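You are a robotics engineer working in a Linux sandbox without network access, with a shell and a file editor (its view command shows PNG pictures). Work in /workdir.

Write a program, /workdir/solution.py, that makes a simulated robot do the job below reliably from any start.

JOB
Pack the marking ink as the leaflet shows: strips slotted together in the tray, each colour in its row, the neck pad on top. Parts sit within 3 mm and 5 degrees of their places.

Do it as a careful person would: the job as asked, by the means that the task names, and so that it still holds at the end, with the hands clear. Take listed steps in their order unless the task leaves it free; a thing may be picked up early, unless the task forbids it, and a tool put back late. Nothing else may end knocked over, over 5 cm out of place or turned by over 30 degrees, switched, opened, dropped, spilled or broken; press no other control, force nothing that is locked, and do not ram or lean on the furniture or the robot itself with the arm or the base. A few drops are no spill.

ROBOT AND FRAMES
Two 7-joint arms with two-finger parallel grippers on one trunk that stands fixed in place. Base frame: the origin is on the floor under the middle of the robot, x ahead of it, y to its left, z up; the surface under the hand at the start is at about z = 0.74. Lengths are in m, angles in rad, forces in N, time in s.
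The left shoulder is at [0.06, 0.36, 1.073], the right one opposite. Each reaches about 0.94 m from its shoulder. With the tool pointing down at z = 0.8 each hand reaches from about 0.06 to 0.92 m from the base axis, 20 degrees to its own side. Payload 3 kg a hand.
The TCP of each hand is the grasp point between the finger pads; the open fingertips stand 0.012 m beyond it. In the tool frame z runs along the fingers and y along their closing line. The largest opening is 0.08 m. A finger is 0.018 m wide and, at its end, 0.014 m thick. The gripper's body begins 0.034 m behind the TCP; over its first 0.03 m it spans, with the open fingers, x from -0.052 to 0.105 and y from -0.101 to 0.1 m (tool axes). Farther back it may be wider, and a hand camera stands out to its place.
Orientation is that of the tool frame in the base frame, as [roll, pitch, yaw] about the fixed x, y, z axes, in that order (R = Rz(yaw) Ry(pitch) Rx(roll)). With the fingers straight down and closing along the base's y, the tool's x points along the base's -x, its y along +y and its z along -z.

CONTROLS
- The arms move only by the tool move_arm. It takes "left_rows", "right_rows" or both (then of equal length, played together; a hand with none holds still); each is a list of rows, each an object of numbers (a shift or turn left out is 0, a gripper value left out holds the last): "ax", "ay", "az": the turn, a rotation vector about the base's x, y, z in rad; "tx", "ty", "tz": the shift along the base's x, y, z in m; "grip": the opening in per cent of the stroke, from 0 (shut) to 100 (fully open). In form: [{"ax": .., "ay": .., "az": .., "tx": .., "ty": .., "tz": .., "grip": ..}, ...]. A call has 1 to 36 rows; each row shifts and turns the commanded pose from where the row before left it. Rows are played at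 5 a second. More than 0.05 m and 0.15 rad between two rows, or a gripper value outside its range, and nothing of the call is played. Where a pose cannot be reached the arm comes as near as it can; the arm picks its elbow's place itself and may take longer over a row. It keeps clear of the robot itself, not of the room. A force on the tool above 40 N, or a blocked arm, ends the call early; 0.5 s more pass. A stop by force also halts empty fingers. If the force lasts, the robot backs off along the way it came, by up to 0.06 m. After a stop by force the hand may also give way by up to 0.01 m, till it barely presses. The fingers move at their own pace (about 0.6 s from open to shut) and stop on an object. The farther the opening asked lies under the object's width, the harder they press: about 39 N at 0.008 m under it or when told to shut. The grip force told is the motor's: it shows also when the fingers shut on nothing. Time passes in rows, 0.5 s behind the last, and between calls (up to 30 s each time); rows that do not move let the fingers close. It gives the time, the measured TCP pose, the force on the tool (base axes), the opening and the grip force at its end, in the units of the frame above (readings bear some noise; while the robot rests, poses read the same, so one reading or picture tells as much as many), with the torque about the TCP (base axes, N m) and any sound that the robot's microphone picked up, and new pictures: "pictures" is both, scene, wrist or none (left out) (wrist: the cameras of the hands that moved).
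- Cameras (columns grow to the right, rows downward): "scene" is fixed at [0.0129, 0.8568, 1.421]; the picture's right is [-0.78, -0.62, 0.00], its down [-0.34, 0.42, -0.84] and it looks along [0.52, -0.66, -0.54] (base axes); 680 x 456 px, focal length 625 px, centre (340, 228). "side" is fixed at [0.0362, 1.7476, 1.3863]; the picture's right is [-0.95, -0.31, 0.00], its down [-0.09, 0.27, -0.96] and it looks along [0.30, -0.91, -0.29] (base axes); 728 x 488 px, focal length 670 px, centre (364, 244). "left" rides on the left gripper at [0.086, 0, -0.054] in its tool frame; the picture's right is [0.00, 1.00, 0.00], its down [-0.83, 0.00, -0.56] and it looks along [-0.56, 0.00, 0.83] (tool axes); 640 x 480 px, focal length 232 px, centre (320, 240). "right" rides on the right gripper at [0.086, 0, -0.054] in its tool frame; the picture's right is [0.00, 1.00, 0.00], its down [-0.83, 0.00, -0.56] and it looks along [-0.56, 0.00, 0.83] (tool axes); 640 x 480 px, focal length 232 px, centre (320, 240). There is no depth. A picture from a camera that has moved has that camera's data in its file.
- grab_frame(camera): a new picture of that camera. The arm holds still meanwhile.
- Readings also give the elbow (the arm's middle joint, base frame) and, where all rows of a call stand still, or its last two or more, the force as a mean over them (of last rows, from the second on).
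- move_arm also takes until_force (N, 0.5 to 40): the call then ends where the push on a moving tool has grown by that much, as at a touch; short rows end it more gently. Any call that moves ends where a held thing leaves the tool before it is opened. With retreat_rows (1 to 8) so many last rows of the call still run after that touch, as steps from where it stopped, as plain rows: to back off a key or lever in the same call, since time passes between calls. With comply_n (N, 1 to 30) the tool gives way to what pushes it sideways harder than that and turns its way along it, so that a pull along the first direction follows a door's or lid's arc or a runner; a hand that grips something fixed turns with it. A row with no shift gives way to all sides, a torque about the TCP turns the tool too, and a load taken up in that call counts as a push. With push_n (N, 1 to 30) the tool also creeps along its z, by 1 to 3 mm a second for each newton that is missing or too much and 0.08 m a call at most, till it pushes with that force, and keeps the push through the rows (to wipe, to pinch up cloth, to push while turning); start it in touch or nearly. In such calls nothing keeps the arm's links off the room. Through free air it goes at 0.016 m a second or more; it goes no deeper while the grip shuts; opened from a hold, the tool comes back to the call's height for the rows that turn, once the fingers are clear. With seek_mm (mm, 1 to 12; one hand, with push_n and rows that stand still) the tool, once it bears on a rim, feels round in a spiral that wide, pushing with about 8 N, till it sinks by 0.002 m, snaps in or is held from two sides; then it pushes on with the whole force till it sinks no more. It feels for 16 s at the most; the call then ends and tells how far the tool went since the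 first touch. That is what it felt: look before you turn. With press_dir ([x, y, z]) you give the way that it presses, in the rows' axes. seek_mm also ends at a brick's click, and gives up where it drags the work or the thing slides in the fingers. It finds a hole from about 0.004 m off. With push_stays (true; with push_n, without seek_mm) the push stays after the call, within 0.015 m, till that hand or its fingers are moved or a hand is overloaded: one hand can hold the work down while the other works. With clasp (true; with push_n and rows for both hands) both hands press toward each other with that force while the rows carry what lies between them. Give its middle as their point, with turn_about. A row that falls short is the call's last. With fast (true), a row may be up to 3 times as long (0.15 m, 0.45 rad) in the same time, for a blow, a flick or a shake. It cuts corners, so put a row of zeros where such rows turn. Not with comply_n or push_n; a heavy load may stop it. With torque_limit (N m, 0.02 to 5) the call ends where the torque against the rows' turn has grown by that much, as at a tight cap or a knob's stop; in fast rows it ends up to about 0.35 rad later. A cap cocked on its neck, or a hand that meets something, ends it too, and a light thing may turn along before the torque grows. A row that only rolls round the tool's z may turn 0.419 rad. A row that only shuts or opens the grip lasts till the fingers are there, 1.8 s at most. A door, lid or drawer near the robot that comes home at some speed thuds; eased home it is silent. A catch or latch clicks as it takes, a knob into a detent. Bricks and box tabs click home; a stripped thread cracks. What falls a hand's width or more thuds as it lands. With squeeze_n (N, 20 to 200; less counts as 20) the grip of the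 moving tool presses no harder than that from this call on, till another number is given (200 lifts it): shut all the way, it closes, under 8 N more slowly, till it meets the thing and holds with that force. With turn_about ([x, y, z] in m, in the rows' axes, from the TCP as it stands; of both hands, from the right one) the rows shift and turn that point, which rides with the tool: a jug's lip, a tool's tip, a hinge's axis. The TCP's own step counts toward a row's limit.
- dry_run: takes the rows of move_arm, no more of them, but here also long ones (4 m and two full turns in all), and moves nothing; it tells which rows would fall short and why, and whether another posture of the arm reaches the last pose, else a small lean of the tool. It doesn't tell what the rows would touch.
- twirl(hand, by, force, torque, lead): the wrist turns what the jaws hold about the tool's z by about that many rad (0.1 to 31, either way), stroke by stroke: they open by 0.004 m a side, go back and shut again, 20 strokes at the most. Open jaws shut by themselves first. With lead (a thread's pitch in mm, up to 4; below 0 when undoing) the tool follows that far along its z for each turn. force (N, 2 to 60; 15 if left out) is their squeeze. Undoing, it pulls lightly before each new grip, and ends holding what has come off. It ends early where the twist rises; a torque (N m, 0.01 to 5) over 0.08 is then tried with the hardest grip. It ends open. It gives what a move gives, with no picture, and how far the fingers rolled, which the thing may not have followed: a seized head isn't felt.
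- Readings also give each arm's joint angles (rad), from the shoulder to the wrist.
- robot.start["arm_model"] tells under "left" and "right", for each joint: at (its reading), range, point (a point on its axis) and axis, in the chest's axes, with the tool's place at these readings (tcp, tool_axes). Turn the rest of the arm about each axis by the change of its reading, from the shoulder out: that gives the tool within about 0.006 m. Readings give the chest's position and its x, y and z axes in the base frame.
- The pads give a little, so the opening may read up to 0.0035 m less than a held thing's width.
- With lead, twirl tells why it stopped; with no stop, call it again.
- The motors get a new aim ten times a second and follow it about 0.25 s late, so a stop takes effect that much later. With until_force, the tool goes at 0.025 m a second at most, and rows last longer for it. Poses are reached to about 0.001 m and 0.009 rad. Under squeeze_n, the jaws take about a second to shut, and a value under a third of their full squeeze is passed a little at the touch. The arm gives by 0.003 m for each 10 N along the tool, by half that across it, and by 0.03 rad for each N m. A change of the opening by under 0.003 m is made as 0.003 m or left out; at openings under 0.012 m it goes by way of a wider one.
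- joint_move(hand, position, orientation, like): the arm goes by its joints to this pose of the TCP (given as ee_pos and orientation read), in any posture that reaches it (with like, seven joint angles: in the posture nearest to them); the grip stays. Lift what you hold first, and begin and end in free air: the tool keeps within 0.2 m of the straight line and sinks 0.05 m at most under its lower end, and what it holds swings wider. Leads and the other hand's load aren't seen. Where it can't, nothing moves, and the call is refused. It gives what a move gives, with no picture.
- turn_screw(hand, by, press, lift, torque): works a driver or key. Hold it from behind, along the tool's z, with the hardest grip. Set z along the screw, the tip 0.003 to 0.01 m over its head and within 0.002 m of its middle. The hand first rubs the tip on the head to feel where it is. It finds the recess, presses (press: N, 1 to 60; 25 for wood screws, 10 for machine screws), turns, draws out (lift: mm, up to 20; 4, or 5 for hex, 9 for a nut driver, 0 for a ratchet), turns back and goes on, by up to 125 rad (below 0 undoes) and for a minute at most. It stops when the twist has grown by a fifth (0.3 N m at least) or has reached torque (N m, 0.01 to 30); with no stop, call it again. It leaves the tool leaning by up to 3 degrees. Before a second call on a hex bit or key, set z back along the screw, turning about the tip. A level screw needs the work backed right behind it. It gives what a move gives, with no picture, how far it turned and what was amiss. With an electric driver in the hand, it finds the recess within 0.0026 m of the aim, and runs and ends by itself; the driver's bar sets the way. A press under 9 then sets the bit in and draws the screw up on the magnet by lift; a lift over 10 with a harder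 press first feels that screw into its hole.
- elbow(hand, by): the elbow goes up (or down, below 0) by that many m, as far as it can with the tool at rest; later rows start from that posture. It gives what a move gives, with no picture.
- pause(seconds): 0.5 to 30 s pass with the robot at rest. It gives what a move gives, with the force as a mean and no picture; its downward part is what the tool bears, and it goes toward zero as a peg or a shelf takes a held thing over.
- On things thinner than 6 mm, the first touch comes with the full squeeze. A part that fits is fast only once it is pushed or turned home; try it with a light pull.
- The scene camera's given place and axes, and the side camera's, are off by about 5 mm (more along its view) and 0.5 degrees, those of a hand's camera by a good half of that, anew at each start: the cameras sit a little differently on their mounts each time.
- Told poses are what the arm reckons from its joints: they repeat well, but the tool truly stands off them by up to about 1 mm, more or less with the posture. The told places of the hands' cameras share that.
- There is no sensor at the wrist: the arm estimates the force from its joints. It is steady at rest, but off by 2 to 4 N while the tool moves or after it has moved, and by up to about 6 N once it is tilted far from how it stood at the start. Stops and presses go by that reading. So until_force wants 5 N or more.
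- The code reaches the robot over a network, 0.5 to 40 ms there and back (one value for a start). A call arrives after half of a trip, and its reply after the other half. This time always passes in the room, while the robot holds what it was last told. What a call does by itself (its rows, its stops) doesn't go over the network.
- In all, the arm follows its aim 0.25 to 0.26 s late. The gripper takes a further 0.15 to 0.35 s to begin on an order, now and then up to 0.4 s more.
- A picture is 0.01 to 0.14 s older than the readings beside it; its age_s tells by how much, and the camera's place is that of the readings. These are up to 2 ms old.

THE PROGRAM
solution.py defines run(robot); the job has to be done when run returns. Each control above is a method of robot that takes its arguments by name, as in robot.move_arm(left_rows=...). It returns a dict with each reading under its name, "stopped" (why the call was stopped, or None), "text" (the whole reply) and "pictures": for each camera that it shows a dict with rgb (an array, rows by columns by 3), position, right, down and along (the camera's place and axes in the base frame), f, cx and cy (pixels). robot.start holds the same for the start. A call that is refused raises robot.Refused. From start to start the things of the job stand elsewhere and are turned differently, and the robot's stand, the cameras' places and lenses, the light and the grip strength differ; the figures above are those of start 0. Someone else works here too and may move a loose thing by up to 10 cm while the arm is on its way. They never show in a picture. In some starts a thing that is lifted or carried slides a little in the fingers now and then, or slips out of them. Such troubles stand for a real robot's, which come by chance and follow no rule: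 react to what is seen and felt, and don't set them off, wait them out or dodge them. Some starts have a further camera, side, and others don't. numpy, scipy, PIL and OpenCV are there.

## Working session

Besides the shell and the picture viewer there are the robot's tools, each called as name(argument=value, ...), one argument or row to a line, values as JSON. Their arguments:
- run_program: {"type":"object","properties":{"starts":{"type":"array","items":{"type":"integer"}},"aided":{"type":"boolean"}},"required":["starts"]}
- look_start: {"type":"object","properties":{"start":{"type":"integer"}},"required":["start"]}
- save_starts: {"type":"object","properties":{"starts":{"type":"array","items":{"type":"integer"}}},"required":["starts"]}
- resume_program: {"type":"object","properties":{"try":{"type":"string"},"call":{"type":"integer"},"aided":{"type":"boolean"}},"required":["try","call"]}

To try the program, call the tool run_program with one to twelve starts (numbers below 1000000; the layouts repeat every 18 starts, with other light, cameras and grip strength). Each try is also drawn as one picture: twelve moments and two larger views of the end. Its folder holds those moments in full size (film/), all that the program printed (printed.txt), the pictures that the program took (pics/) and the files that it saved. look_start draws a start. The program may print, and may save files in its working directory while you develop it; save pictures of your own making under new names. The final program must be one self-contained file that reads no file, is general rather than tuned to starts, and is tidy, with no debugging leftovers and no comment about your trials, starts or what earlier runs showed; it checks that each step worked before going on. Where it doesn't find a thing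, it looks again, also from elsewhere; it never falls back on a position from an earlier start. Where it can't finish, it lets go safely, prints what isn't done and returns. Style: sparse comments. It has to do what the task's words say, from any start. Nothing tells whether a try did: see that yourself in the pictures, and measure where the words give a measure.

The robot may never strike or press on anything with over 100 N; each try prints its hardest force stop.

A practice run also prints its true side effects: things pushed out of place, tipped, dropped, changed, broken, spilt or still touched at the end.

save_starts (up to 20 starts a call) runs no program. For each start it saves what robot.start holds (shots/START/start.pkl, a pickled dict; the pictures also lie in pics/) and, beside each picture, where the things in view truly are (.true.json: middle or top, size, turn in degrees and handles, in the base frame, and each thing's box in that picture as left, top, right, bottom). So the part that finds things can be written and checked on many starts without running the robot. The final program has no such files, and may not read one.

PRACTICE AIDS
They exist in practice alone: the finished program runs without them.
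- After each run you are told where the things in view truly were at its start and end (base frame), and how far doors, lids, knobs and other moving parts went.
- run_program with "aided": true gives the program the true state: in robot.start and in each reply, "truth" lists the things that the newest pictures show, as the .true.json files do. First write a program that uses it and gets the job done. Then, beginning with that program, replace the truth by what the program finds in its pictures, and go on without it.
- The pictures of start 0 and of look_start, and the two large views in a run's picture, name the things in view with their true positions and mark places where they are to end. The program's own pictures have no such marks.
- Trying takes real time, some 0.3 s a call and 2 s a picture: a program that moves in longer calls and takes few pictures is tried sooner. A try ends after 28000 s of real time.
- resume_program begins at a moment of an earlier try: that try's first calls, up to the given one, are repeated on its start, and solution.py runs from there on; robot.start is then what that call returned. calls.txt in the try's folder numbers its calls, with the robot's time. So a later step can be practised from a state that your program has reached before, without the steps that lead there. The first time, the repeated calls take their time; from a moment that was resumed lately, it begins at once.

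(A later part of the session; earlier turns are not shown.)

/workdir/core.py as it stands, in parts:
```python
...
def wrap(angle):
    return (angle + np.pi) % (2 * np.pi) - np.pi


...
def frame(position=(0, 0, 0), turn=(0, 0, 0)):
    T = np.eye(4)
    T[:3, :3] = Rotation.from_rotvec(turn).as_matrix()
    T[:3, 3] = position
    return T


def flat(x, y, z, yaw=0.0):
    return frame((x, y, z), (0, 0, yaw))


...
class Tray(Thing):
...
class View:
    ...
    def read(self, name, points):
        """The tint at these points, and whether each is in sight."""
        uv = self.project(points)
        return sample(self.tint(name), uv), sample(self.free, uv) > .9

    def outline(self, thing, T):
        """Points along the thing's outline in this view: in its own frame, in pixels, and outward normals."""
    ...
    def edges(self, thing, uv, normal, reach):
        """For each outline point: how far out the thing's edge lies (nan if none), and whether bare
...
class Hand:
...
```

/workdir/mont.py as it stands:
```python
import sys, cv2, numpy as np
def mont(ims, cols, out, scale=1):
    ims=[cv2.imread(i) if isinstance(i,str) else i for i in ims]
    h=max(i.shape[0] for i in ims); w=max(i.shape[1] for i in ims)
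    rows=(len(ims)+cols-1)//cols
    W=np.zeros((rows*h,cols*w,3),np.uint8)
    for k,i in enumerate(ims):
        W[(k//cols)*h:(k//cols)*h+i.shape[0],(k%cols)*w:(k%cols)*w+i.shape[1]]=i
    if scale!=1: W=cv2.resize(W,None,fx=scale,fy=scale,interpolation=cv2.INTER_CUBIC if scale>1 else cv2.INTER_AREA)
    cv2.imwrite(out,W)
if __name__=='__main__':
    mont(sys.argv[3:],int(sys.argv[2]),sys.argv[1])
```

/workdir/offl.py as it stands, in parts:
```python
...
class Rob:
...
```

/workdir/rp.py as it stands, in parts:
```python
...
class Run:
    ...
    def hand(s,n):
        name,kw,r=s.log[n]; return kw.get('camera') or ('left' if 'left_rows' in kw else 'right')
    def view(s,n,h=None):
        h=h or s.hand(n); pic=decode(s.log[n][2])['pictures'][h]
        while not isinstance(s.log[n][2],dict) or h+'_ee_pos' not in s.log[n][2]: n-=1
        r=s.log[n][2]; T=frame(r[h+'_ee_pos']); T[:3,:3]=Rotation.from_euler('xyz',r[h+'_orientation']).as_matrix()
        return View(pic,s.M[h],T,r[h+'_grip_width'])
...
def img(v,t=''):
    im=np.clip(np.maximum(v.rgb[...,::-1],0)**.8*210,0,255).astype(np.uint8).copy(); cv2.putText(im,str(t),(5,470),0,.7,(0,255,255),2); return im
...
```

```bash
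cd /workdir && cat rp.py | head -70; grep -n "TROUBLE\|take_stock\|FORCED\|odd" runs/017_start51/dbg.txt | cut -c1-200 | head -50; grep -B3 "not where" runs/017_start48/dbg.txt | cut -c1-170
```

```text
import pickle,cv2,numpy as np,re
from core import *
from mont import mont
from t10 import draw
def read(d):
    out=[]
    with open(f'runs/{d}/log.pkl','rb') as f:
        while True:
            try: out.append(pickle.load(f))
            except EOFError: break
    return out
def decode(r):
    if isinstance(r,dict) and r.get('pictures'):
        r=dict(r); r['pictures']={k:{**p,'rgb':cv2.imdecode(p['rgb'],1)} for k,p in r['pictures'].items()}
    return r
class Run:
    def __init__(s,d):
        s.d=d; s.log=read(d); s.txt=open(f'runs/{d}/dbg.txt').read(); s.M={'left':Mount(),'right':Mount()}
        for h,v,sw in re.findall(r'calibrate (\w+) \[(.*)\] (\S+)',s.txt):
            x=np.array(list(map(float,v.split())))/1000; s.M[h].T=frame(x[:3],x[3:]); s.M[h].swell=float(sw)
    def hand(s,n):
        name,kw,r=s.log[n]; return kw.get('camera') or ('left' if 'left_rows' in kw else 'right')
    def view(s,n,h=None):
        h=h or s.hand(n); pic=decode(s.log[n][2])['pictures'][h]
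        while not isinstance(s.log[n][2],dict) or h+'_ee_pos' not in s.log[n][2]: n-=1
        r=s.log[n][2]; T=frame(r[h+'_ee_pos']); T[:3,:3]=Rotation.from_euler('xyz',r[h+'_orientation']).as_matrix()
        return View(pic,s.M[h],T,r[h+'_grip_width'])
    def pics(s,a,b): return [n for n in range(a,min(b,len(s.log))) if isinstance(s.log[n][2],dict) and s.log[n][2].get('pictures')]
    def truth(s,n,name=''):
        while not (isinstance(s.log[n][2],dict) and s.log[n][2].get('truth')): n-=1
        return [t for t in s.log[n][2]['truth'] if name in t['name']]
def img(v,t=''):
    im=np.clip(np.maximum(v.rgb[...,::-1],0)**.8*210,0,255).astype(np.uint8).copy(); cv2.putText(im,str(t),(5,470),0,.7,(0,255,255),2); return im
if __name__=='__main__':
    import sys
    R=Run(sys.argv[1]); ns=R.pics(int(sys.argv[2]),int(sys.argv[3])+1)
    mont([img(R.view(n),n) for n in ns],min(3,len(ns)),'v/a.png')
7:27 45s take_stock True 
67:   sound FORCED DROP 99 black bottle 0 4
68:!! TROUBLE 100 177.5 step forced drop
73:105 192s take_stock False bla0.728,-0.170!z0.760,t92,h82
78:124 225s take_stock True bla0.730,-0.171!z0.760,t89,h83
79:124 225s survey odd: [('black', [0.729, -0.172, 0.76], 172.0, 90)] seen bla0.730,-0.171!z0.760,t89,h83
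86:!! TROUBLE 131 245.6 step stopped in row 6 (right hand): the held thing left the tool; the commanded pose is now the measured one
91:137 263s take_stock True bla0.730,-0.171!z0.761,t92,h83 bla0.712,-0.004!z0.761,t88,h-148
96:156 296s take_stock True bla0.730,-0.171!z0.760,t90,h83 bla0.711,-0.004!z0.761,t89,h-148
101:174 330s take_stock True bla0.730,-0.171!z0.760,t89,h83 bla0.711,-0.004!z0.761,t89,h-148
102:174 330s survey odd: [('black', [0.711, -0.005, 0.76], -59.0, 90), ('black', [0.729, -0.172, 0.76], 172.0, 90)] seen bla0.730,-0.171!z0.760,t89,h83 bla0.711,-0.004!z0.761,t89,h-148
115:!! TROUBLE 189 372.9 step the black bottle is not where it was
120:196 390s take_stock False bla0.728,-0.171!z0.760,t92,h83
125:215 424s take_stock True bla0.729,-0.171!z0.759,t90,h83 bla0.797,0.694!z0.793,t35,h-153
130:230 467s take_stock False bla0.729,-0.171!z0.759,t90,h83
135:248 507s take_stock True bla0.729,-0.171!z0.759,t90,h83 bla0.711,-0.005!z0.761,t88,h-148
140:267 557s take_stock True bla0.729,-0.171!z0.758,t89,h83 bla0.711,-0.005!z0.760,t87,h-148
141:267 557s survey odd: [('black', [0.711, -0.005, 0.76], -59.0, 90), ('black', [0.729, -0.172, 0.76], 172.0, 90)] seen bla0.729,-0.171!z0.758,t89,h83 bla0.711,-0.005!z0.760,t87,h-148
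146:!! TROUBLE 271 589.5 step the black bottle is not where it was
151:278 605s take_stock True bla0.730,-0.171!z0.760,t91,h84 bla0.712,-0.004!z0.761,t88,h-148
156:297 635s take_stock False bla0.729,-0.171!z0.759,t89,h83
161:316 675s take_stock True bla0.729,-0.171!z0.759,t90,h83 bla0.711,-0.005!z0.761,t88,h-147 blu0.381,-0.191!z0.791,t0,h0
166:335 728s take_stock True bla0.729,-0.171!z0.758,t89,h83 bla0.711,-0.005!z0.760,t88,h-148 blu0.381,-0.191!z0.791,t0,h0
173:355 781s take_stock True bla0.729,-0.171!z0.758,t89,h83 bla0.711,-0.005!z0.760,t88,h-148
174:355 781s survey odd: [('black', [0.711, -0.005, 0.76], -59.0, 90), ('black', [0.729, -0.172, 0.76], 172.0, 90)] seen bla0.729,-0.171!z0.758,t89,h83 bla0.711,-0.005!z0.760,t88,h-148
179:!! TROUBLE 359 814.2 step the black bottle is not where it was
184:366 831s take_stock False bla0.728,-0.170!z0.759,t92,h83 bla0.662,-0.583!z0.850,t28,h79
189:385 862s take_stock True bla0.729,-0.171!z0.759,t90,h83 bla0.781,0.679!z0.839,t48,h-137
194:400 895s take_stock False bla0.729,-0.171!z0.759,t90,h83
199:418 931s take_stock True bla0.729,-0.171!z0.759,t90,h83 bla0.711,-0.005!z0.761,t89,h-147 blu0.379,-0.191!z0.790,t0,h0
204:437 988s take_stock True bla0.729,-0.171!z0.758,t89,h83 bla0.711,-0.005!z0.760,t87,h-147
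205:437 988s survey odd: [('black', [0.711, -0.005, 0.76], -59.0, 90), ('black', [0.729, -0.172, 0.76], 172.0, 90)] seen bla0.729,-0.171!z0.758,t89,h83 bla0.711,-0.005!z0.760,t87,h-147
210:!! TROUBLE 441 1025.7 step the black bottle is not where it was
215:448 1042s take_stock True bla0.712,-0.004!z0.760,t86,h-148 bla0.730,-0.171!z0.759,t90,h84
220:467 1074s take_stock True bla0.729,-0.171!z0.758,t89,h83 bla0.711,-0.005!z0.759,t88,h-148
225:485 1108s take_stock False bla0.729,-0.171!z0.758,t89,h83 bla0.711,-0.005!z0.759,t88,h-148
230:504 1156s take_stock True bla0.729,-0.171!z0.758,t89,h83 bla0.711,-0.005!z0.760,t87,h-148 blu0.381,-0.191!z0.791,t0,h0
237:525 1213s take_stock True bla0.729,-0.171!z0.758,t89,h83 bla0.711,-0.005!z0.760,t87,h-148
238:525 1213s survey odd: [('black', [0.711, -0.005, 0.76], -59.0, 90), ('black', [0.729, -0.172, 0.76], 172.0, 90)] seen bla0.729,-0.171!z0.758,t89,h83 bla0.711,-0.005!z0.760,t87,h-148
243:!! TROUBLE 529 1247.9 step the black bottle is not where it was
73 140s refresh strip rack (0.5983,0.4154,0.7400,-125.1) s0.75 c0.02 h308 d0.6
75 143s feel 0.0 F[-0.7, -1.4, 0.3]
75 143s refresh strip rack (0.5988,0.4158,0.7400,-125.1) s0.58 c0.30 h321 d0.6
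!! TROUBLE 75 142.8 step the strip rack is not where it was
--
107 200s refresh strip rack (0.5982,0.4154,0.7400,-125.1) s0.76 c0.03 h307 d0.1
109 203s feel 0.0 F[-1.3, 0.7, -0.4]
109 203s refresh strip rack (0.5989,0.4159,0.7400,-125.1) s0.60 c0.31 h339 d0.9
!! TROUBLE 109 203.4 step the strip rack is not where it was
```

```bash
cd /workdir && sed -n '79,115p;142,146p' runs/017_start51/dbg.txt | grep -v locate | cut -c1-170; python rp.py 017_start51 186 196
```

```text
124 225s survey odd: [('black', [0.729, -0.172, 0.76], 172.0, 90)] seen bla0.730,-0.171!z0.760,t89,h83
125 225s choose == right black bottle grasp 0.42 lean -0.42/-0.42 roll 0.00 pick 0.646 put 0.676
126 238s refresh black bottle (0.8243,-0.1308,0.7400,0.0) s1.00 c0.00 h34 d0.5
128 241s feel 0.0 F[-0.8, -1.2, 1.4]
128 241s refresh black bottle (0.8244,-0.1305,0.7400,0.0) s0.75 c0.00 h56 d0.3
   stop: 131 245.6 stopped in row 6 (right hand): the held thing left the tool; the commanded pose is now the measured 
   sound 131 thud
!! TROUBLE 131 245.6 step stopped in row 6 (right hand): the held thing left the tool; the commanded pose is now the measured one
137 263s take_stock True bla0.730,-0.171!z0.761,t92,h83 bla0.712,-0.004!z0.761,t88,h-148
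156 296s take_stock True bla0.730,-0.171!z0.760,t90,h83 bla0.711,-0.004!z0.761,t89,h-148
174 330s take_stock True bla0.730,-0.171!z0.760,t89,h83 bla0.711,-0.004!z0.761,t89,h-148
174 330s survey odd: [('black', [0.711, -0.005, 0.76], -59.0, 90), ('black', [0.729, -0.172, 0.76], 172.0, 90)] seen bla0.730,-0.171!z0.760,t89,h83 bla0.711,-0.004!z0.761
175 330s choose == right blue bottle grasp 0.12 lean 0.12/0.12 roll 0.00 pick 0.667 put 0.270
176 347s refresh blue bottle (0.8215,-0.2079,0.7400,0.0) s1.00 c0.00 h48 d1.5
178 350s feel 0.0 F[0.2, -1.1, 0.9]
178 350s refresh blue bottle (0.8219,-0.2076,0.7400,0.0) s0.68 c0.00 h94 d0.5
181 356s check_grasp blue bottle s0.68 c0.00 h94 [-0.2 -0.4 0.0 0.0 0.0 0.0] w23.0 true [0.2 1.0 -0.5] tilt 1
183 361s feel 2.7 F[-1.6, -1.4, 0.7]
185 364s set_down RELAY (0.3800,-0.1900,0.7400,97.5)
185 364s make_room RELAY room for bla0.730,-0.171!z0.760,t89,h83
186 364s choose == right black bottle grasp 1.57 lean 0.01/0.01 roll -0.00 pick 0.611 put 0.000
187 370s refresh black bottle (0.7239,-0.2193,0.7593,82.6) s0.91 c0.00 h72 d0.8
189 373s feel 0.0 F[0.0, -0.9, 1.2]
189 373s refresh black bottle (0.7234,-0.2230,0.7593,83.2) s0.04 c0.84 h5 d3.7
!! TROUBLE 189 372.9 step the black bottle is not where it was
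268 557s choose == right black bottle grasp 1.57 lean 0.01/0.01 roll 0.00 pick 0.610 put 0.000
269 586s refresh black bottle (0.7227,-0.2188,0.7580,82.7) s0.97 c0.00 h76 d0.6
271 590s feel 0.0 F[-0.2, -0.6, -0.4]
271 590s refresh black bottle (0.7226,-0.2163,0.7580,82.2) s0.41 c0.22 h47 d2.5
!! TROUBLE 271 589.5 step the black bottle is not where it was
```

View /workdir/v/a.png

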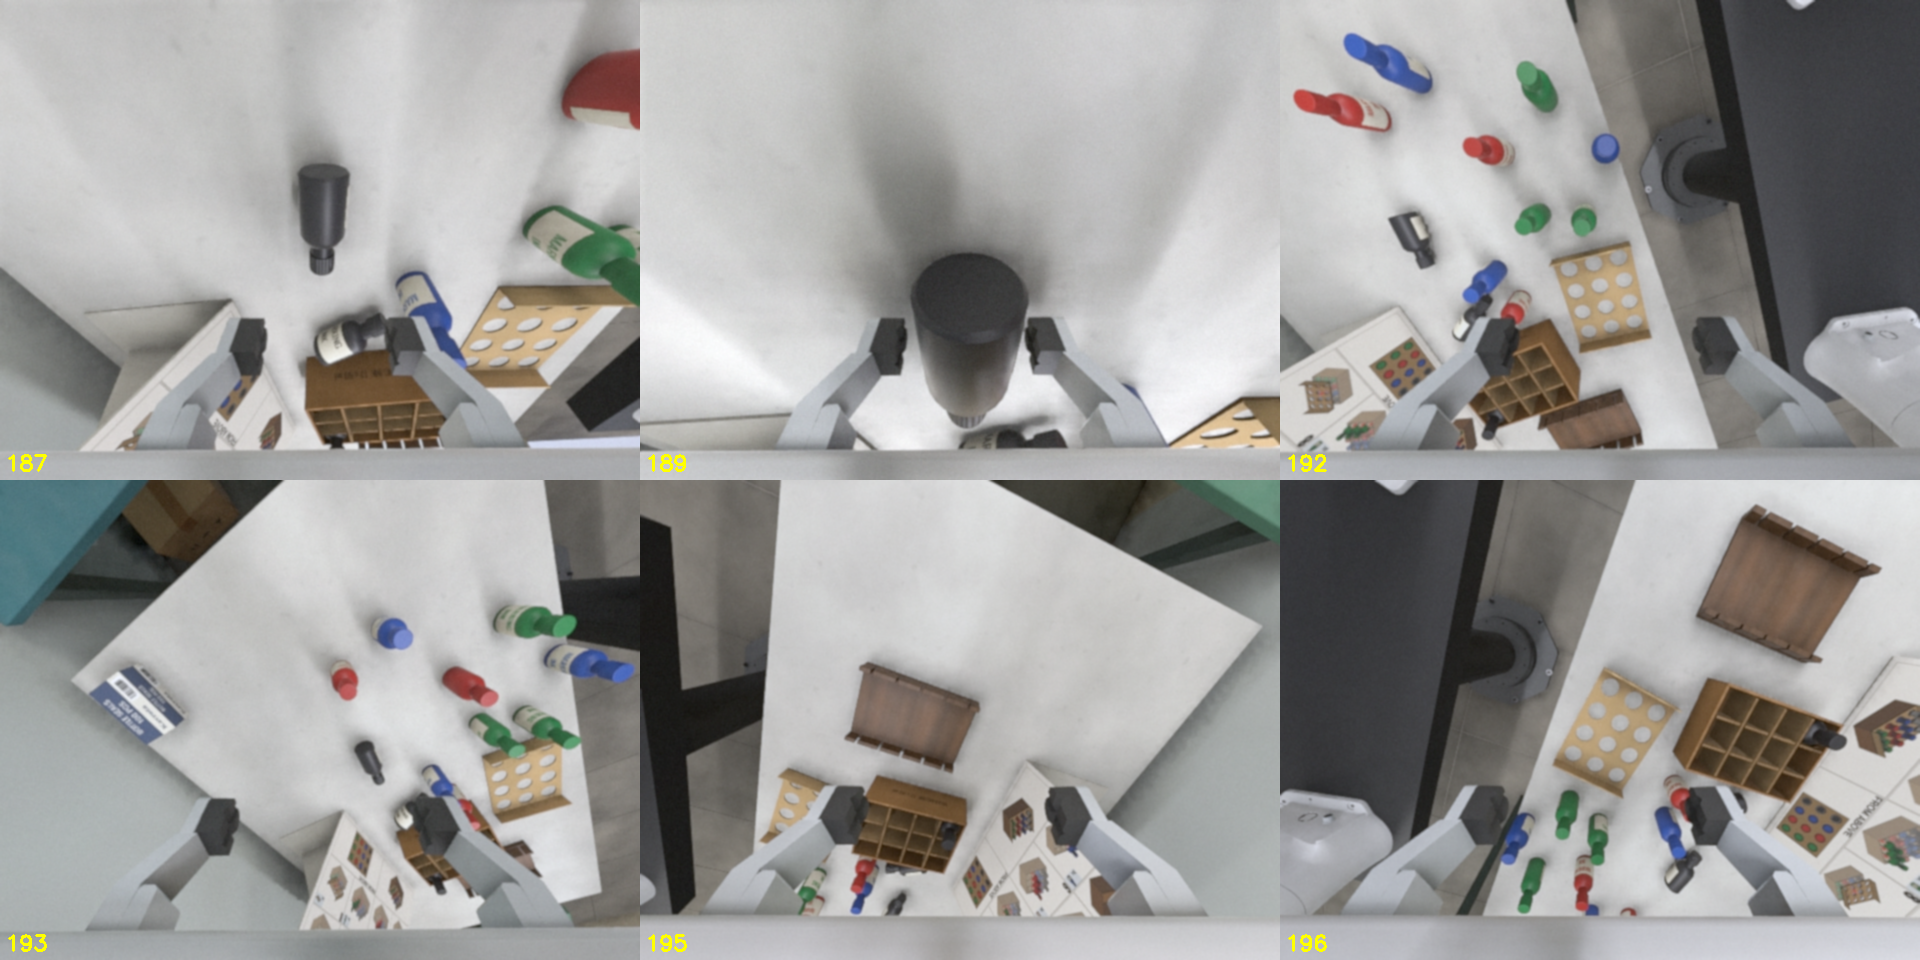

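```bash
cd /workdir && cat offl.py plot.py eps.py | head -120; python - <<'E'
import glob,re,collections,numpy as np
D=collections.defaultdict(list)
for f in sorted(glob.glob('runs/01[1-7]_*/dbg.txt')):
    L=open(f).read().split('\n')
    for a,b in zip(L,L[1:]):
        m=re.match(r'(\d+) \S+ refresh (.*?) \(.*\) s(\S+) c(\S+) h(\d+) d(\S+)',b)
        if m:
            close=' feel ' in a and a.split()[0]==m[1]
            D[m[2].split()[-1],close].append((float(m[3]),float(m[4]),int(m[5]),float(m[6])))
for k,v in sorted(D.items()):
    v=np.array(v); print(k,len(v),'share',np.percentile(v[:,0],[0,1,5,50]).round(2),'clash',np.percentile(v[:,1],[50,95,99,100]).round(2),'hits',np.percentile(v[:,2],[0,1,5]).round(),'d',np.percentile(v[:,3],[50,95,99,100]).round(1))
E
```

```text
from eps import *
import time
_start=Run('013_start31').log[0][2]
class Rob:
    start=_start
    class Refused(Exception): pass
def job_for(B):
    j=Job(Rob()); j.bench=B; j.survey=lambda s:None
    for h in j.hands:
        h.aim=h.rest; h.reaches=lambda goals:True
        def go(*goals,h=h,**k): h.aim=goals[-1]
        h.go=go; h.wipe=lambda start,way,j=j,h=h:setattr(j,'wiped',(h.name,start,way))
    return j
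LAY=pickle.load(open('layouts.pkl','rb'))
def strays():
    seen=[]
    for d,a,B in pickle.load(open('strays.pkl','rb')):
        for st in B.strays:
            if st.merit<3.5 and '013' in d or any(dd==d and np.linalg.norm(st.middle-m)<.01 for dd,m in seen): continue
            seen.append((d,st.middle)); C=copy.deepcopy(B); C.scattered=[t for t in C.scattered if not t.astray]+[st]
            C.worktop=LAY[int(d.split('start')[1])%18].worktop
            yield d,a,C,st
if __name__=='__main__':
  for d,a,B,st in strays():
    j=job_for(B); t0=time.time(); p=j.choose([st]); r=''
    if p: r='%s %s cost %.1f'%(p.hand.name,p.grasp.use,p.grasp.cost)
    else: r='DRAG %s'%(j.drag(st,0) or j.drag(st,.4) and "dirty")
    print(d[-2:],a,st.name[0],st.middle.round(3),'n%.0f'%np.degrees(np.arccos(abs(st.T[2,1]))),'tray' if B.tray.covers(st.middle) else '',r,'%.0fs'%(time.time()-t0))
from offl import *
def top(B,extra=(),text='',S=700):
    im=np.full((int(.9*S),int(1.3*S),3),255,np.uint8)
    px=lambda p:(int((.75-p[1])*S),int((1.05-p[0])*S))
    for s in B.worktop.convex_hull: cv2.line(im,px(B.worktop.points[s[0]]),px(B.worktop.points[s[1]]),(200,200,200),1)
    for t in B.things():
        for p in apply(t.T,t.hull):
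            if p[2]<TABLE+.12: cv2.circle(im,px(p),1,(0,0,255) if t.astray else (0,0,0) if p[2]>TABLE+.045 else (200,150,100),-1)
    for P,c in extra:
        for p in P: cv2.circle(im,px(p),1,c,-1)
    cv2.putText(im,text,(5,20),0,.6,(0,0,0),1); return im
if __name__=='__main__':
    out=[top(B,text=f'{d} {a}') for d,a,B,st in strays() if not job_for(B).choose([st])]
    mont(out,3,'v/a.png',.7)
from rp import *
def episodes():
    yield '012_start12',69,83
    for s in range(30,35):
        for l in open(f'runs/013_start{s}/dbg.txt'):
            if l.startswith('DROP'):
                a,b=map(int,l.split()[1:3]); yield f'013_start{s}',a+1,b+1
    yield from (('015_start31',24,44),('015_start31',109,147),('015_start31',155,190),('015_start34',101,121),('015_start34',35,55),('015_start34',127,151),('015_start30',35,57),('015_start30',189,214),('015_start30',100,143))
_c={}
def run_(d):
    if d not in _c: _c.clear(); _c[d]=Run(d)
    return _c[d]
def state(R,n,V=None):
    b=Bench()
    for t in (b.tray,b.rack,b.pad,b.leaflet):
        L=[(int(a),x) for a,x in re.findall(r'(\d+) \d+s locate %s \((.*?)\)'%t.name,R.txt) if int(a)<=n]
        x=L[-1][1].split(','); t.T=flat(*map(float,x[:3]),np.radians(float(x[3])))
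    b.scattered=[Bottle(t['name'].split()[0] if t['name'].split()[0] in INKS else 'red',flat(*t['centre'][:2],TABLE)) for t in R.truth(0,'bottle') if 'ink' in t['name']]
    b.lay_out(INKS); b.worktop=pickle.load(open('layouts.pkl','rb'))[int(R.d.split('start')[1])%18].worktop
    tr=R.truth(n-1,'strip'); left=list(tr)
    def there(T):
        for t in left:
            if np.linalg.norm(apply(T,(0,0,.033))-t['centre'])<.007 and t['tilt']<3: left.remove(t); return True
    b.rack.strips=[s for s in b.rack.strips if there(b.rack.T@s.slot)]
    for p in b.places[:5]:
        if there(b.tray.T@p.at): p.part=Strip(p.name[0]=='l')
    if V:
        for t in (b.tray,b.rack):
            m=fit(t,V,t.T)
            if m.good: t.T=m.T
    return b,left
('bottle', False) 198 share [0.   0.01 0.82 1.  ] clash [0.   0.   0.99 1.  ] hits [ 0.  1. 34.] d [ 1.   2.8 13.6 20.8]
('bottle', True) 189 share [0.04 0.28 0.59 0.89] clash [0.01 0.07 0.36 0.84] hits [ 5. 36. 57.] d [0.5 1.3 2.1 3.7]
('pad', False) 13 share [0.75 0.75 0.75 0.93] clash [0.   0.01 0.01 0.01] hits [57. 57. 59.] d [0.6 1.6 1.7 1.7]
('pad', True) 13 share [0.53 0.54 0.6  0.78] clash [0.05 0.12 0.15 0.16] hits [29. 29. 31.] d [0.5 0.8 0.9 0.9]
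('rack', False) 168 share [0.43 0.47 0.58 0.78] clash [0.01 0.04 0.07 0.14] hits [170. 225. 245.] d [0.7 2.7 4.  4.5]
('rack', True) 153 share [0.19 0.35 0.45 0.69] clash [0.02 0.15 0.27 0.31] hits [100. 207. 224.] d [0.7 1.5 1.9 2.4]
('strip', False) 35 share [0.4  0.51 0.77 0.93] clash [0.   0.02 0.02 0.02] hits [ 55.  65. 102.] d [0.8 7.1 8.3 8.3]
('strip', True) 35 share [0.11 0.11 0.12 0.68] clash [0.07 0.74 0.79 0.79] hits [18. 18. 20.] d [1.8 6.8 7.6 7.9]
('tray', False) 535 share [0.29 0.57 0.71 0.91] clash [0.   0.01 0.04 0.59] hits [ 43. 116. 138.] d [0.5 1.5 2.6 9.3]
```

```bash
cd /workdir && grep -v "locate\|take_stock" runs/017_start56/dbg.txt | grep -B9 -A2 "fell short\|tray is not" | cut -c1-190
```

```text
266 508s feel 2.9 F[0.2, 1.9, 0.2]
268 511s refresh tray (0.7364,0.0812,0.7400,-86.7) s0.58 c0.03 h190 d0.5
268 511s seated red bottle True
270 515s choose == right red bottle grasp 0.80 lean 0.80/0.80 roll 0.00 pick 0.705 put 0.000
271 523s refresh red bottle (0.9194,-0.1550,0.7400,0.0) s0.99 c0.00 h104 d2.0
273 526s feel 0.0 F[-0.3, -3.9, 1.0]
273 526s refresh red bottle (0.9200,-0.1540,0.7400,0.0) s0.88 c0.00 h139 d1.2
277 532s check_grasp red bottle s0.88 c0.00 h139 [-0.7 0.5 0.8 -0.0 0.0 0.0] w22.9 true [0.1 -0.3 0.1] tilt 0
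279 534s feel 0.0 F[-0.4, -3.1, -0.3]
!! TROUBLE 281 537.2 set_down the arm fell short
324 614s survey odd: [('red m', [0.45, 0.048, 0.76], 50.0, 90)] seen red0.451,0.048!z0.760,t90,h140
325 614s choose == left red bottle grasp 1.57 lean 0.00/0.00 roll 0.00 pick 0.436 put 0.000
326 630s refresh red bottle (0.4876,0.0179,0.7601,-39.6) s0.90 c0.02 h90 d0.5
328 633s feel 0.0 F[1.1, 1.4, 2.7]
328 633s refresh red bottle (0.4879,0.0181,0.7601,-39.3) s0.84 c0.04 h127 d0.3
   dry: right hand would fall short: row 1 (row 1: joint 6 at its end (1 is at the shoulder); short by 0.034 m and 0.0 rad; another posture of the arm reaches the last pose)
339 649s feel 0.0 F[0.1, -4.4, 2.1]
343 656s hand_over HANDOVER from left s0.78 c0.07 h273 moved [1.6 -0.7 0.5 -8.5 6.9 15.6] cost 1.2 true [1.6 -0.2 -1.5] tilt 32
   dry: right hand would fall short: row 1, 2 (row 1: joint 1 at its end (1 is at the shoulder); short by 0.014 m and 0.105 rad; another posture of the arm reaches the last pose)
   dry: right hand would fall short: row 1 (row 1: joint 1 at its end (1 is at the shoulder); short by 0.004 m and 0.017 rad; another posture of the arm reaches the last pose)
   dry: right hand would fall short: row 2 (row 2: joint 1, 6 at its end (1 is at the shoulder); short by 0.007 m and 0.0 rad; another posture of the arm reaches the last pose)
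!! TROUBLE 348 658.4 set_down the arm fell short
353 672s survey odd: [('red m', [0.307, -0.5, 1.072], 115.0, 34)] seen 
356 679s check_grasp red bottle s0.08 c0.75 h4 [3.3 -3.2 -2.3 -0.0 0.0 -0.0] w22.6 true [0.1 -0.7 -1.1] tilt 1
--
360 687s set_down RELAY (0.5000,0.0050,0.7400,37.5)
362 691s choose == left red bottle grasp 0.12 lean 0.12/0.12 roll -0.00 pick 0.456 put 0.674
363 694s refresh red bottle (0.5004,0.0052,0.7400,37.5) s1.00 c0.00 h49 d0.5
365 698s feel 0.0 F[1.8, 0.9, -0.1]
365 698s refresh red bottle (0.5004,0.0054,0.7400,37.5) s0.72 c0.04 h108 d0.1
368 703s check_grasp red bottle s0.72 c0.04 h108 [0.1 0.1 -0.0 0.0 0.0 0.0] w22.9 true [-0.2 -0.9 -0.7] tilt 0
368 703s refresh tray (0.7369,0.0810,0.7400,-86.6) s0.55 c0.27 h155 d1.4
370 708s feel 0.0 F[-0.1, 0.3, 2.9]
372 710s refresh tray (0.7369,0.0809,0.7400,-86.6) s0.46 c0.33 h150 d0.1
!! TROUBLE 372 710.4 seated the tray is not where it was
377 725s survey odd: [] seen 
378 725s choose == right green bottle grasp 0.00 lean -0.00/-0.00 roll 0.00 pick 0.653 put 0.647
```

```bash
cd /workdir && python - <<'E'
from rp import *
R=Run('017_start56')
for n in list(range(276,283))+[347,348]:
    name,kw,r=R.log[n]
    if name=='move_arm':
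        h=R.hand(n); rows=kw[h+'_rows']
        print(n,h,len(rows),np.round(np.sum([[x.get(k,0) for k in('tx','ty','tz')] for x in rows],0),3),r[h+'_ee_pos'],r[h+'_orientation'],r[h+'_joint angles'],r[h+'_contact_force'],r['text'][:230] if n in(279,281,348) else '',[(t['centre'],t['tilt']) for t in r.get('truth',[]) if 'red' in t['name'] and t['centre'][0]<.6])
mont([img(R.view(n),n) for n in (277,281,372)],3,'v/a.png',.7)
E
```

```text
277 right 13 [-0.42  0.16 -0.  ] [0.4998, 0.0044, 0.9423] [-3.136, 0.801, -2.478] [1.122, 0.274, -0.468, 2.557, -0.166, -0.469, 0.241] [-0.4, -3.4, 0.1]  [([0.5, 0.004, 0.902], 0)]
278 right 3 [ 0.    0.   -0.04] [0.4998, 0.005, 0.9016] [3.138, 0.796, -2.494] [1.08, 0.403, -0.424, 2.527, -0.168, -0.562, 0.286] [-1.0, -4.0, 0.8]  [([0.499, 0.005, 0.862], 1)]
279 right 3 [ 0.     0.    -0.077] [0.5007, 0.0055, 0.8928] [3.138, 0.796, -2.494] [0.82, 0.403, -0.117, 2.522, 0.021, -0.574, 0.061] [-0.4, -3.1, -0.3] clock: 534.4
left_ee_pos: [0.3304, 0.4989, 1.1195]
left_orientation: [3.14, 0.002, 3.142]
left_contact_force: [0.4, -0.4, 1.0]
left_wrist_torque: [-0.08, 0.23, -0.08]
left_grip_width: 0.0325
left_grip_force: 0.0
left_joint angles: [([0.5, 0.006, 0.853], 1)]
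280 right 1 [0 0 0] [0.5004, 0.0056, 0.8919] [3.138, 0.796, -2.494] [0.82, 0.405, -0.117, 2.522, 0.021, -0.576, 0.061] [-0.6, -2.9, 1.9]  [([0.45, 0.048, 0.76], 90)]
281 right 4 [0.    0.    0.117] [0.4995, 0.0061, 1.0093] [3.138, 0.792, -2.491] [0.941, 0.061, -0.194, 2.559, 0.215, -0.272, -0.131] [-1.0, -2.1, -0.1] clock: 537.2
left_ee_pos: [0.3303, 0.4989, 1.1195]
left_orientation: [3.14, 0.002, 3.142]
left_contact_force: [-0.2, 0.8, 1.5]
left_wrist_torque: [-0.07, 0.17, -0.13]
left_grip_width: 0.0325
left_grip_force: 0.1
left_joint angles: [([0.45, 0.048, 0.76], 90)]
282 right 12 [-0.08  -0.106  0.051] [0.4214, -0.1005, 1.0605] [-3.135, -0.297, -1.948] [0.869, -0.147, -0.178, 2.225, -0.176, 1.323, -0.431] [-0.7, 0.8, -0.3]  [([0.45, 0.048, 0.76], 90)]
348 right 8 [ 0.04  -0.046 -0.088] [0.4859, -0.0718, 0.9599] [3.14, 0.588, -2.618] [2.056, 0.087, -1.279, 2.599, 0.918, -0.086, -0.658] [-0.4, -2.9, -0.3] clock: 658.4
left_ee_pos: [0.3292, 0.4997, 1.12]
left_orientation: [-3.14, 0.004, 3.138]
left_contact_force: [-0.1, 0.2, 2.8]
left_wrist_torque: [0.06, 0.22, 0.01]
left_grip_width: 0.0619
left_grip_force: 0.0
left_joint angles: [- [([0.492, -0.069, 0.908], 0)]
```

View /workdir/v/a.png

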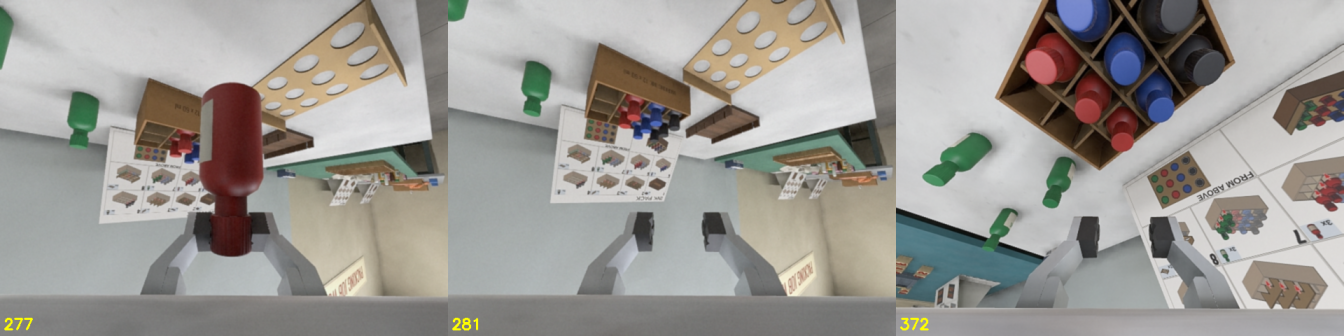

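```bash
cd /workdir && python - <<'E'
from rp import *
import glob
R=Run('017_start56')
print([j['range'] for j in R.log[0][2]['arm_model']['left']['joints']] if 'joints' in R.log[0][2]['arm_model']['left'] else R.log[0][2]['arm_model']['left'])
from offl import Rob
H={n:Hand(Rob(),n) for n in('left','right')}
def q6(h,T):
    z=T[:3,2]; w=T[:3,3]-.207*z-h.shoulder
    a=w-(w@z)*z; w=w-.088*a/np.linalg.norm(a); d=np.linalg.norm(w)
    fore=np.arcsin(w[2]/d)-np.arccos(min((.0476+d*d)/(.7856*d),1))-.21
    return fore-np.arctan2(z[2],z[:2]@w[:2]/np.linalg.norm(w[:2]))
rows=[]
for d in sorted(glob.glob('runs/01[1267]_*')):
    for name,kw,r in read(d[5:]):
        if name=='move_arm' and isinstance(r,dict):
            h='left' if 'left_rows' in kw else 'right'
            T=frame(r[h+'_ee_pos']); T[:3,:3]=Rotation.from_euler('xyz',r[h+'_orientation']).as_matrix()
            rows.append((*r[h+'_joint angles'],wrap(q6(H[h],T)),H[h].side))
rows=np.array(rows); np.save('joints.npy',rows)
print(len(rows)); print(np.percentile(rows[:,:7]*np.where(np.arange(7)%2==0,rows[:,8:9],1),[0,.1,1,5,50,95,99,99.9,100],axis=0).round(2))
for lo,hi in((-3,-.5),(-.5,-.3),(-.3,-.1),(-.1,.2),(.2,1),(1,3)):
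    k=(rows[:,7]>lo)&(rows[:,7]<=hi); print(lo,hi,k.sum(),np.percentile(rows[k,5],[0,10,50,90,100]).round(2) if k.any() else '')
E
cat runs/01[1-7]_*/dbg.txt | grep "dry:" | grep -o "joint [0-9, ]* at its end\|out of reach\|other arm\|itself" | sort | uniq -c; cat runs/01[1-7]_*/dbg.txt | grep -c "fell short"
```

```text
{'at': [0.13509, -0.18291, 0.10071, 2.31361, 0.02182, 1.0088, 0.22323], 'range': [[-2.86234, 2.86234], [-1.72788, 1.72788], [-2.86234, 2.86234], [0.10472, 3.03687], [-2.86234, 2.86234], [-0.57596, 3.12414], [-3.64774, 2.07694]], 'point': [[0.06, 0.36, 0.0], [0.06, 0.36, 0.0], [0.0031, 0.3677, 0.3107], [0.0819, 0.3486, 0.3257], [0.4415, 0.2654, 0.1913], [0.4415, 0.2654, 0.1913], [0.5274, 0.2459, 0.0844]], 'axis': [[0.0, 0.0, -1.0], [0.1347, 0.9909, 0.0], [0.1802, -0.0245, -0.9833], [0.232, 0.9725, 0.0183], [-0.826, 0.1871, 0.5318], [0.2208, 0.9753, -0.0001], [-0.0012, 0.0004, 1.0]], 'slides': [False, False, False, False, False, False, False], 'tcp': [0.5276, 0.2459, -0.0156], 'tool_axes': [[-1.0, -0.0006, -0.0012], [-0.0006, 1.0, -0.0004], [0.0012, -0.0004, -1.0]]}
5366
[[-2.86 -1.72 -2.57  0.43 -2.11 -0.58 -3.26]
 [-2.8  -1.48 -2.45  0.74 -1.61 -0.55 -2.9 ]
 [-2.45 -1.42 -2.26  0.86 -1.31  0.22 -2.41]
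 [-2.06 -1.22 -1.32  1.08 -0.95  0.45 -1.63]
 [-0.15  0.44  0.37  1.9  -0.09  1.   -0.05]
 [ 1.26  1.12  2.08  2.66  1.22  1.56  1.5 ]
 [ 2.3   1.28  2.43  2.84  1.55  1.75  2.43]
 [ 2.55  1.48  2.5   3.03  2.36  1.98  2.93]
 [ 2.7   1.61  2.62  3.04  2.75  2.11  3.45]]
-3 -0.5 26 [-0.58 -0.57  0.61  1.08  1.17]
-0.5 -0.3 8 [-0.47 -0.36  0.69  1.24  1.32]
-0.3 -0.1 23 [-0.27 -0.18 -0.04  0.81  0.93]
-0.1 0.2 58 [0.05 0.18 0.29 0.99 1.18]
0.2 1 3469 [0.21 0.54 0.86 1.19 1.92]
1 3 1782 [1.   1.11 1.32 1.6  2.11]
     11 joint 1 at its end
      1 joint 1, 6 at its end
      3 joint 2, 4 at its end
      1 joint 6 at its end
5
```

```bash
cd /workdir && cat t10.py | head -20; python - <<'E'
from rp import *
R=Run('017_start56'); out=[]
for n in (368,372):
    v=R.view(n); t=Tray(); t.T=flat(0.7369,0.0810,0.74,np.radians(-86.6))
    own,uv,nm=v.outline(t,t.T); off,bare=v.edges(t,uv,nm,2); im=img(v,n)
    for p,o,b in zip(uv,off,bare): cv2.circle(im,tuple(p.round().astype(int).tolist()),1,(0,255,0) if abs(o)<1.2 else (0,0,255) if b else (255,0,0),-1)
    out.append(im)
mont(out,2,'v/a.png')
E
```

```text
import pickle,sys,time,cv2,numpy as np
from core import *
from mont import mont
def draw(v,things):
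    im=np.clip(v.rgb[...,::-1]*200,0,255).astype(np.uint8).copy(); im[v.free<.5]//=2
    for t in things:
        own,uv,n=v.outline(t,t.T); o,b=v.edges(t,uv,n,2)
        for p,oo,bb in zip(uv,o,b): cv2.circle(im,tuple(p.round().astype(int)),0,(0,255,0) if abs(oo)<1 else (0,0,255) if bb else (0,255,255),2 if 0 else 1)
    return im
if __name__=='__main__':
  for s in map(int,sys.argv[1:]):
    log,tr=pickle.load(open(f'runs/005_start{s}/log.pkl','rb')); M={'left':Mount(),'right':Mount()}
    V=[(tag,a,View(pic,M[a],T,w)) for tag,a,pic,T,w in log]
    sv=[v for tag,a,v in V if tag=='survey']; out=[]; things=[]
    t0=time.time()
    for th in (Tray(),Rack(),Pad(),Leaflet()):
        ms=[fit(th,sv,T) for T in search(th,sv,count=3)]
        out.append(th.name+' '+' '.join(f'[{m.T[0,3]:.3f},{m.T[1,3]:.3f},{np.degrees(heading(m.T)):.0f} h{m.hits} s{m.share:.2f} c{m.clash:.2f}]' for m in ms))
        if ms: th.T=ms[0].T; things.append(th)
    for ink in INKS:
```

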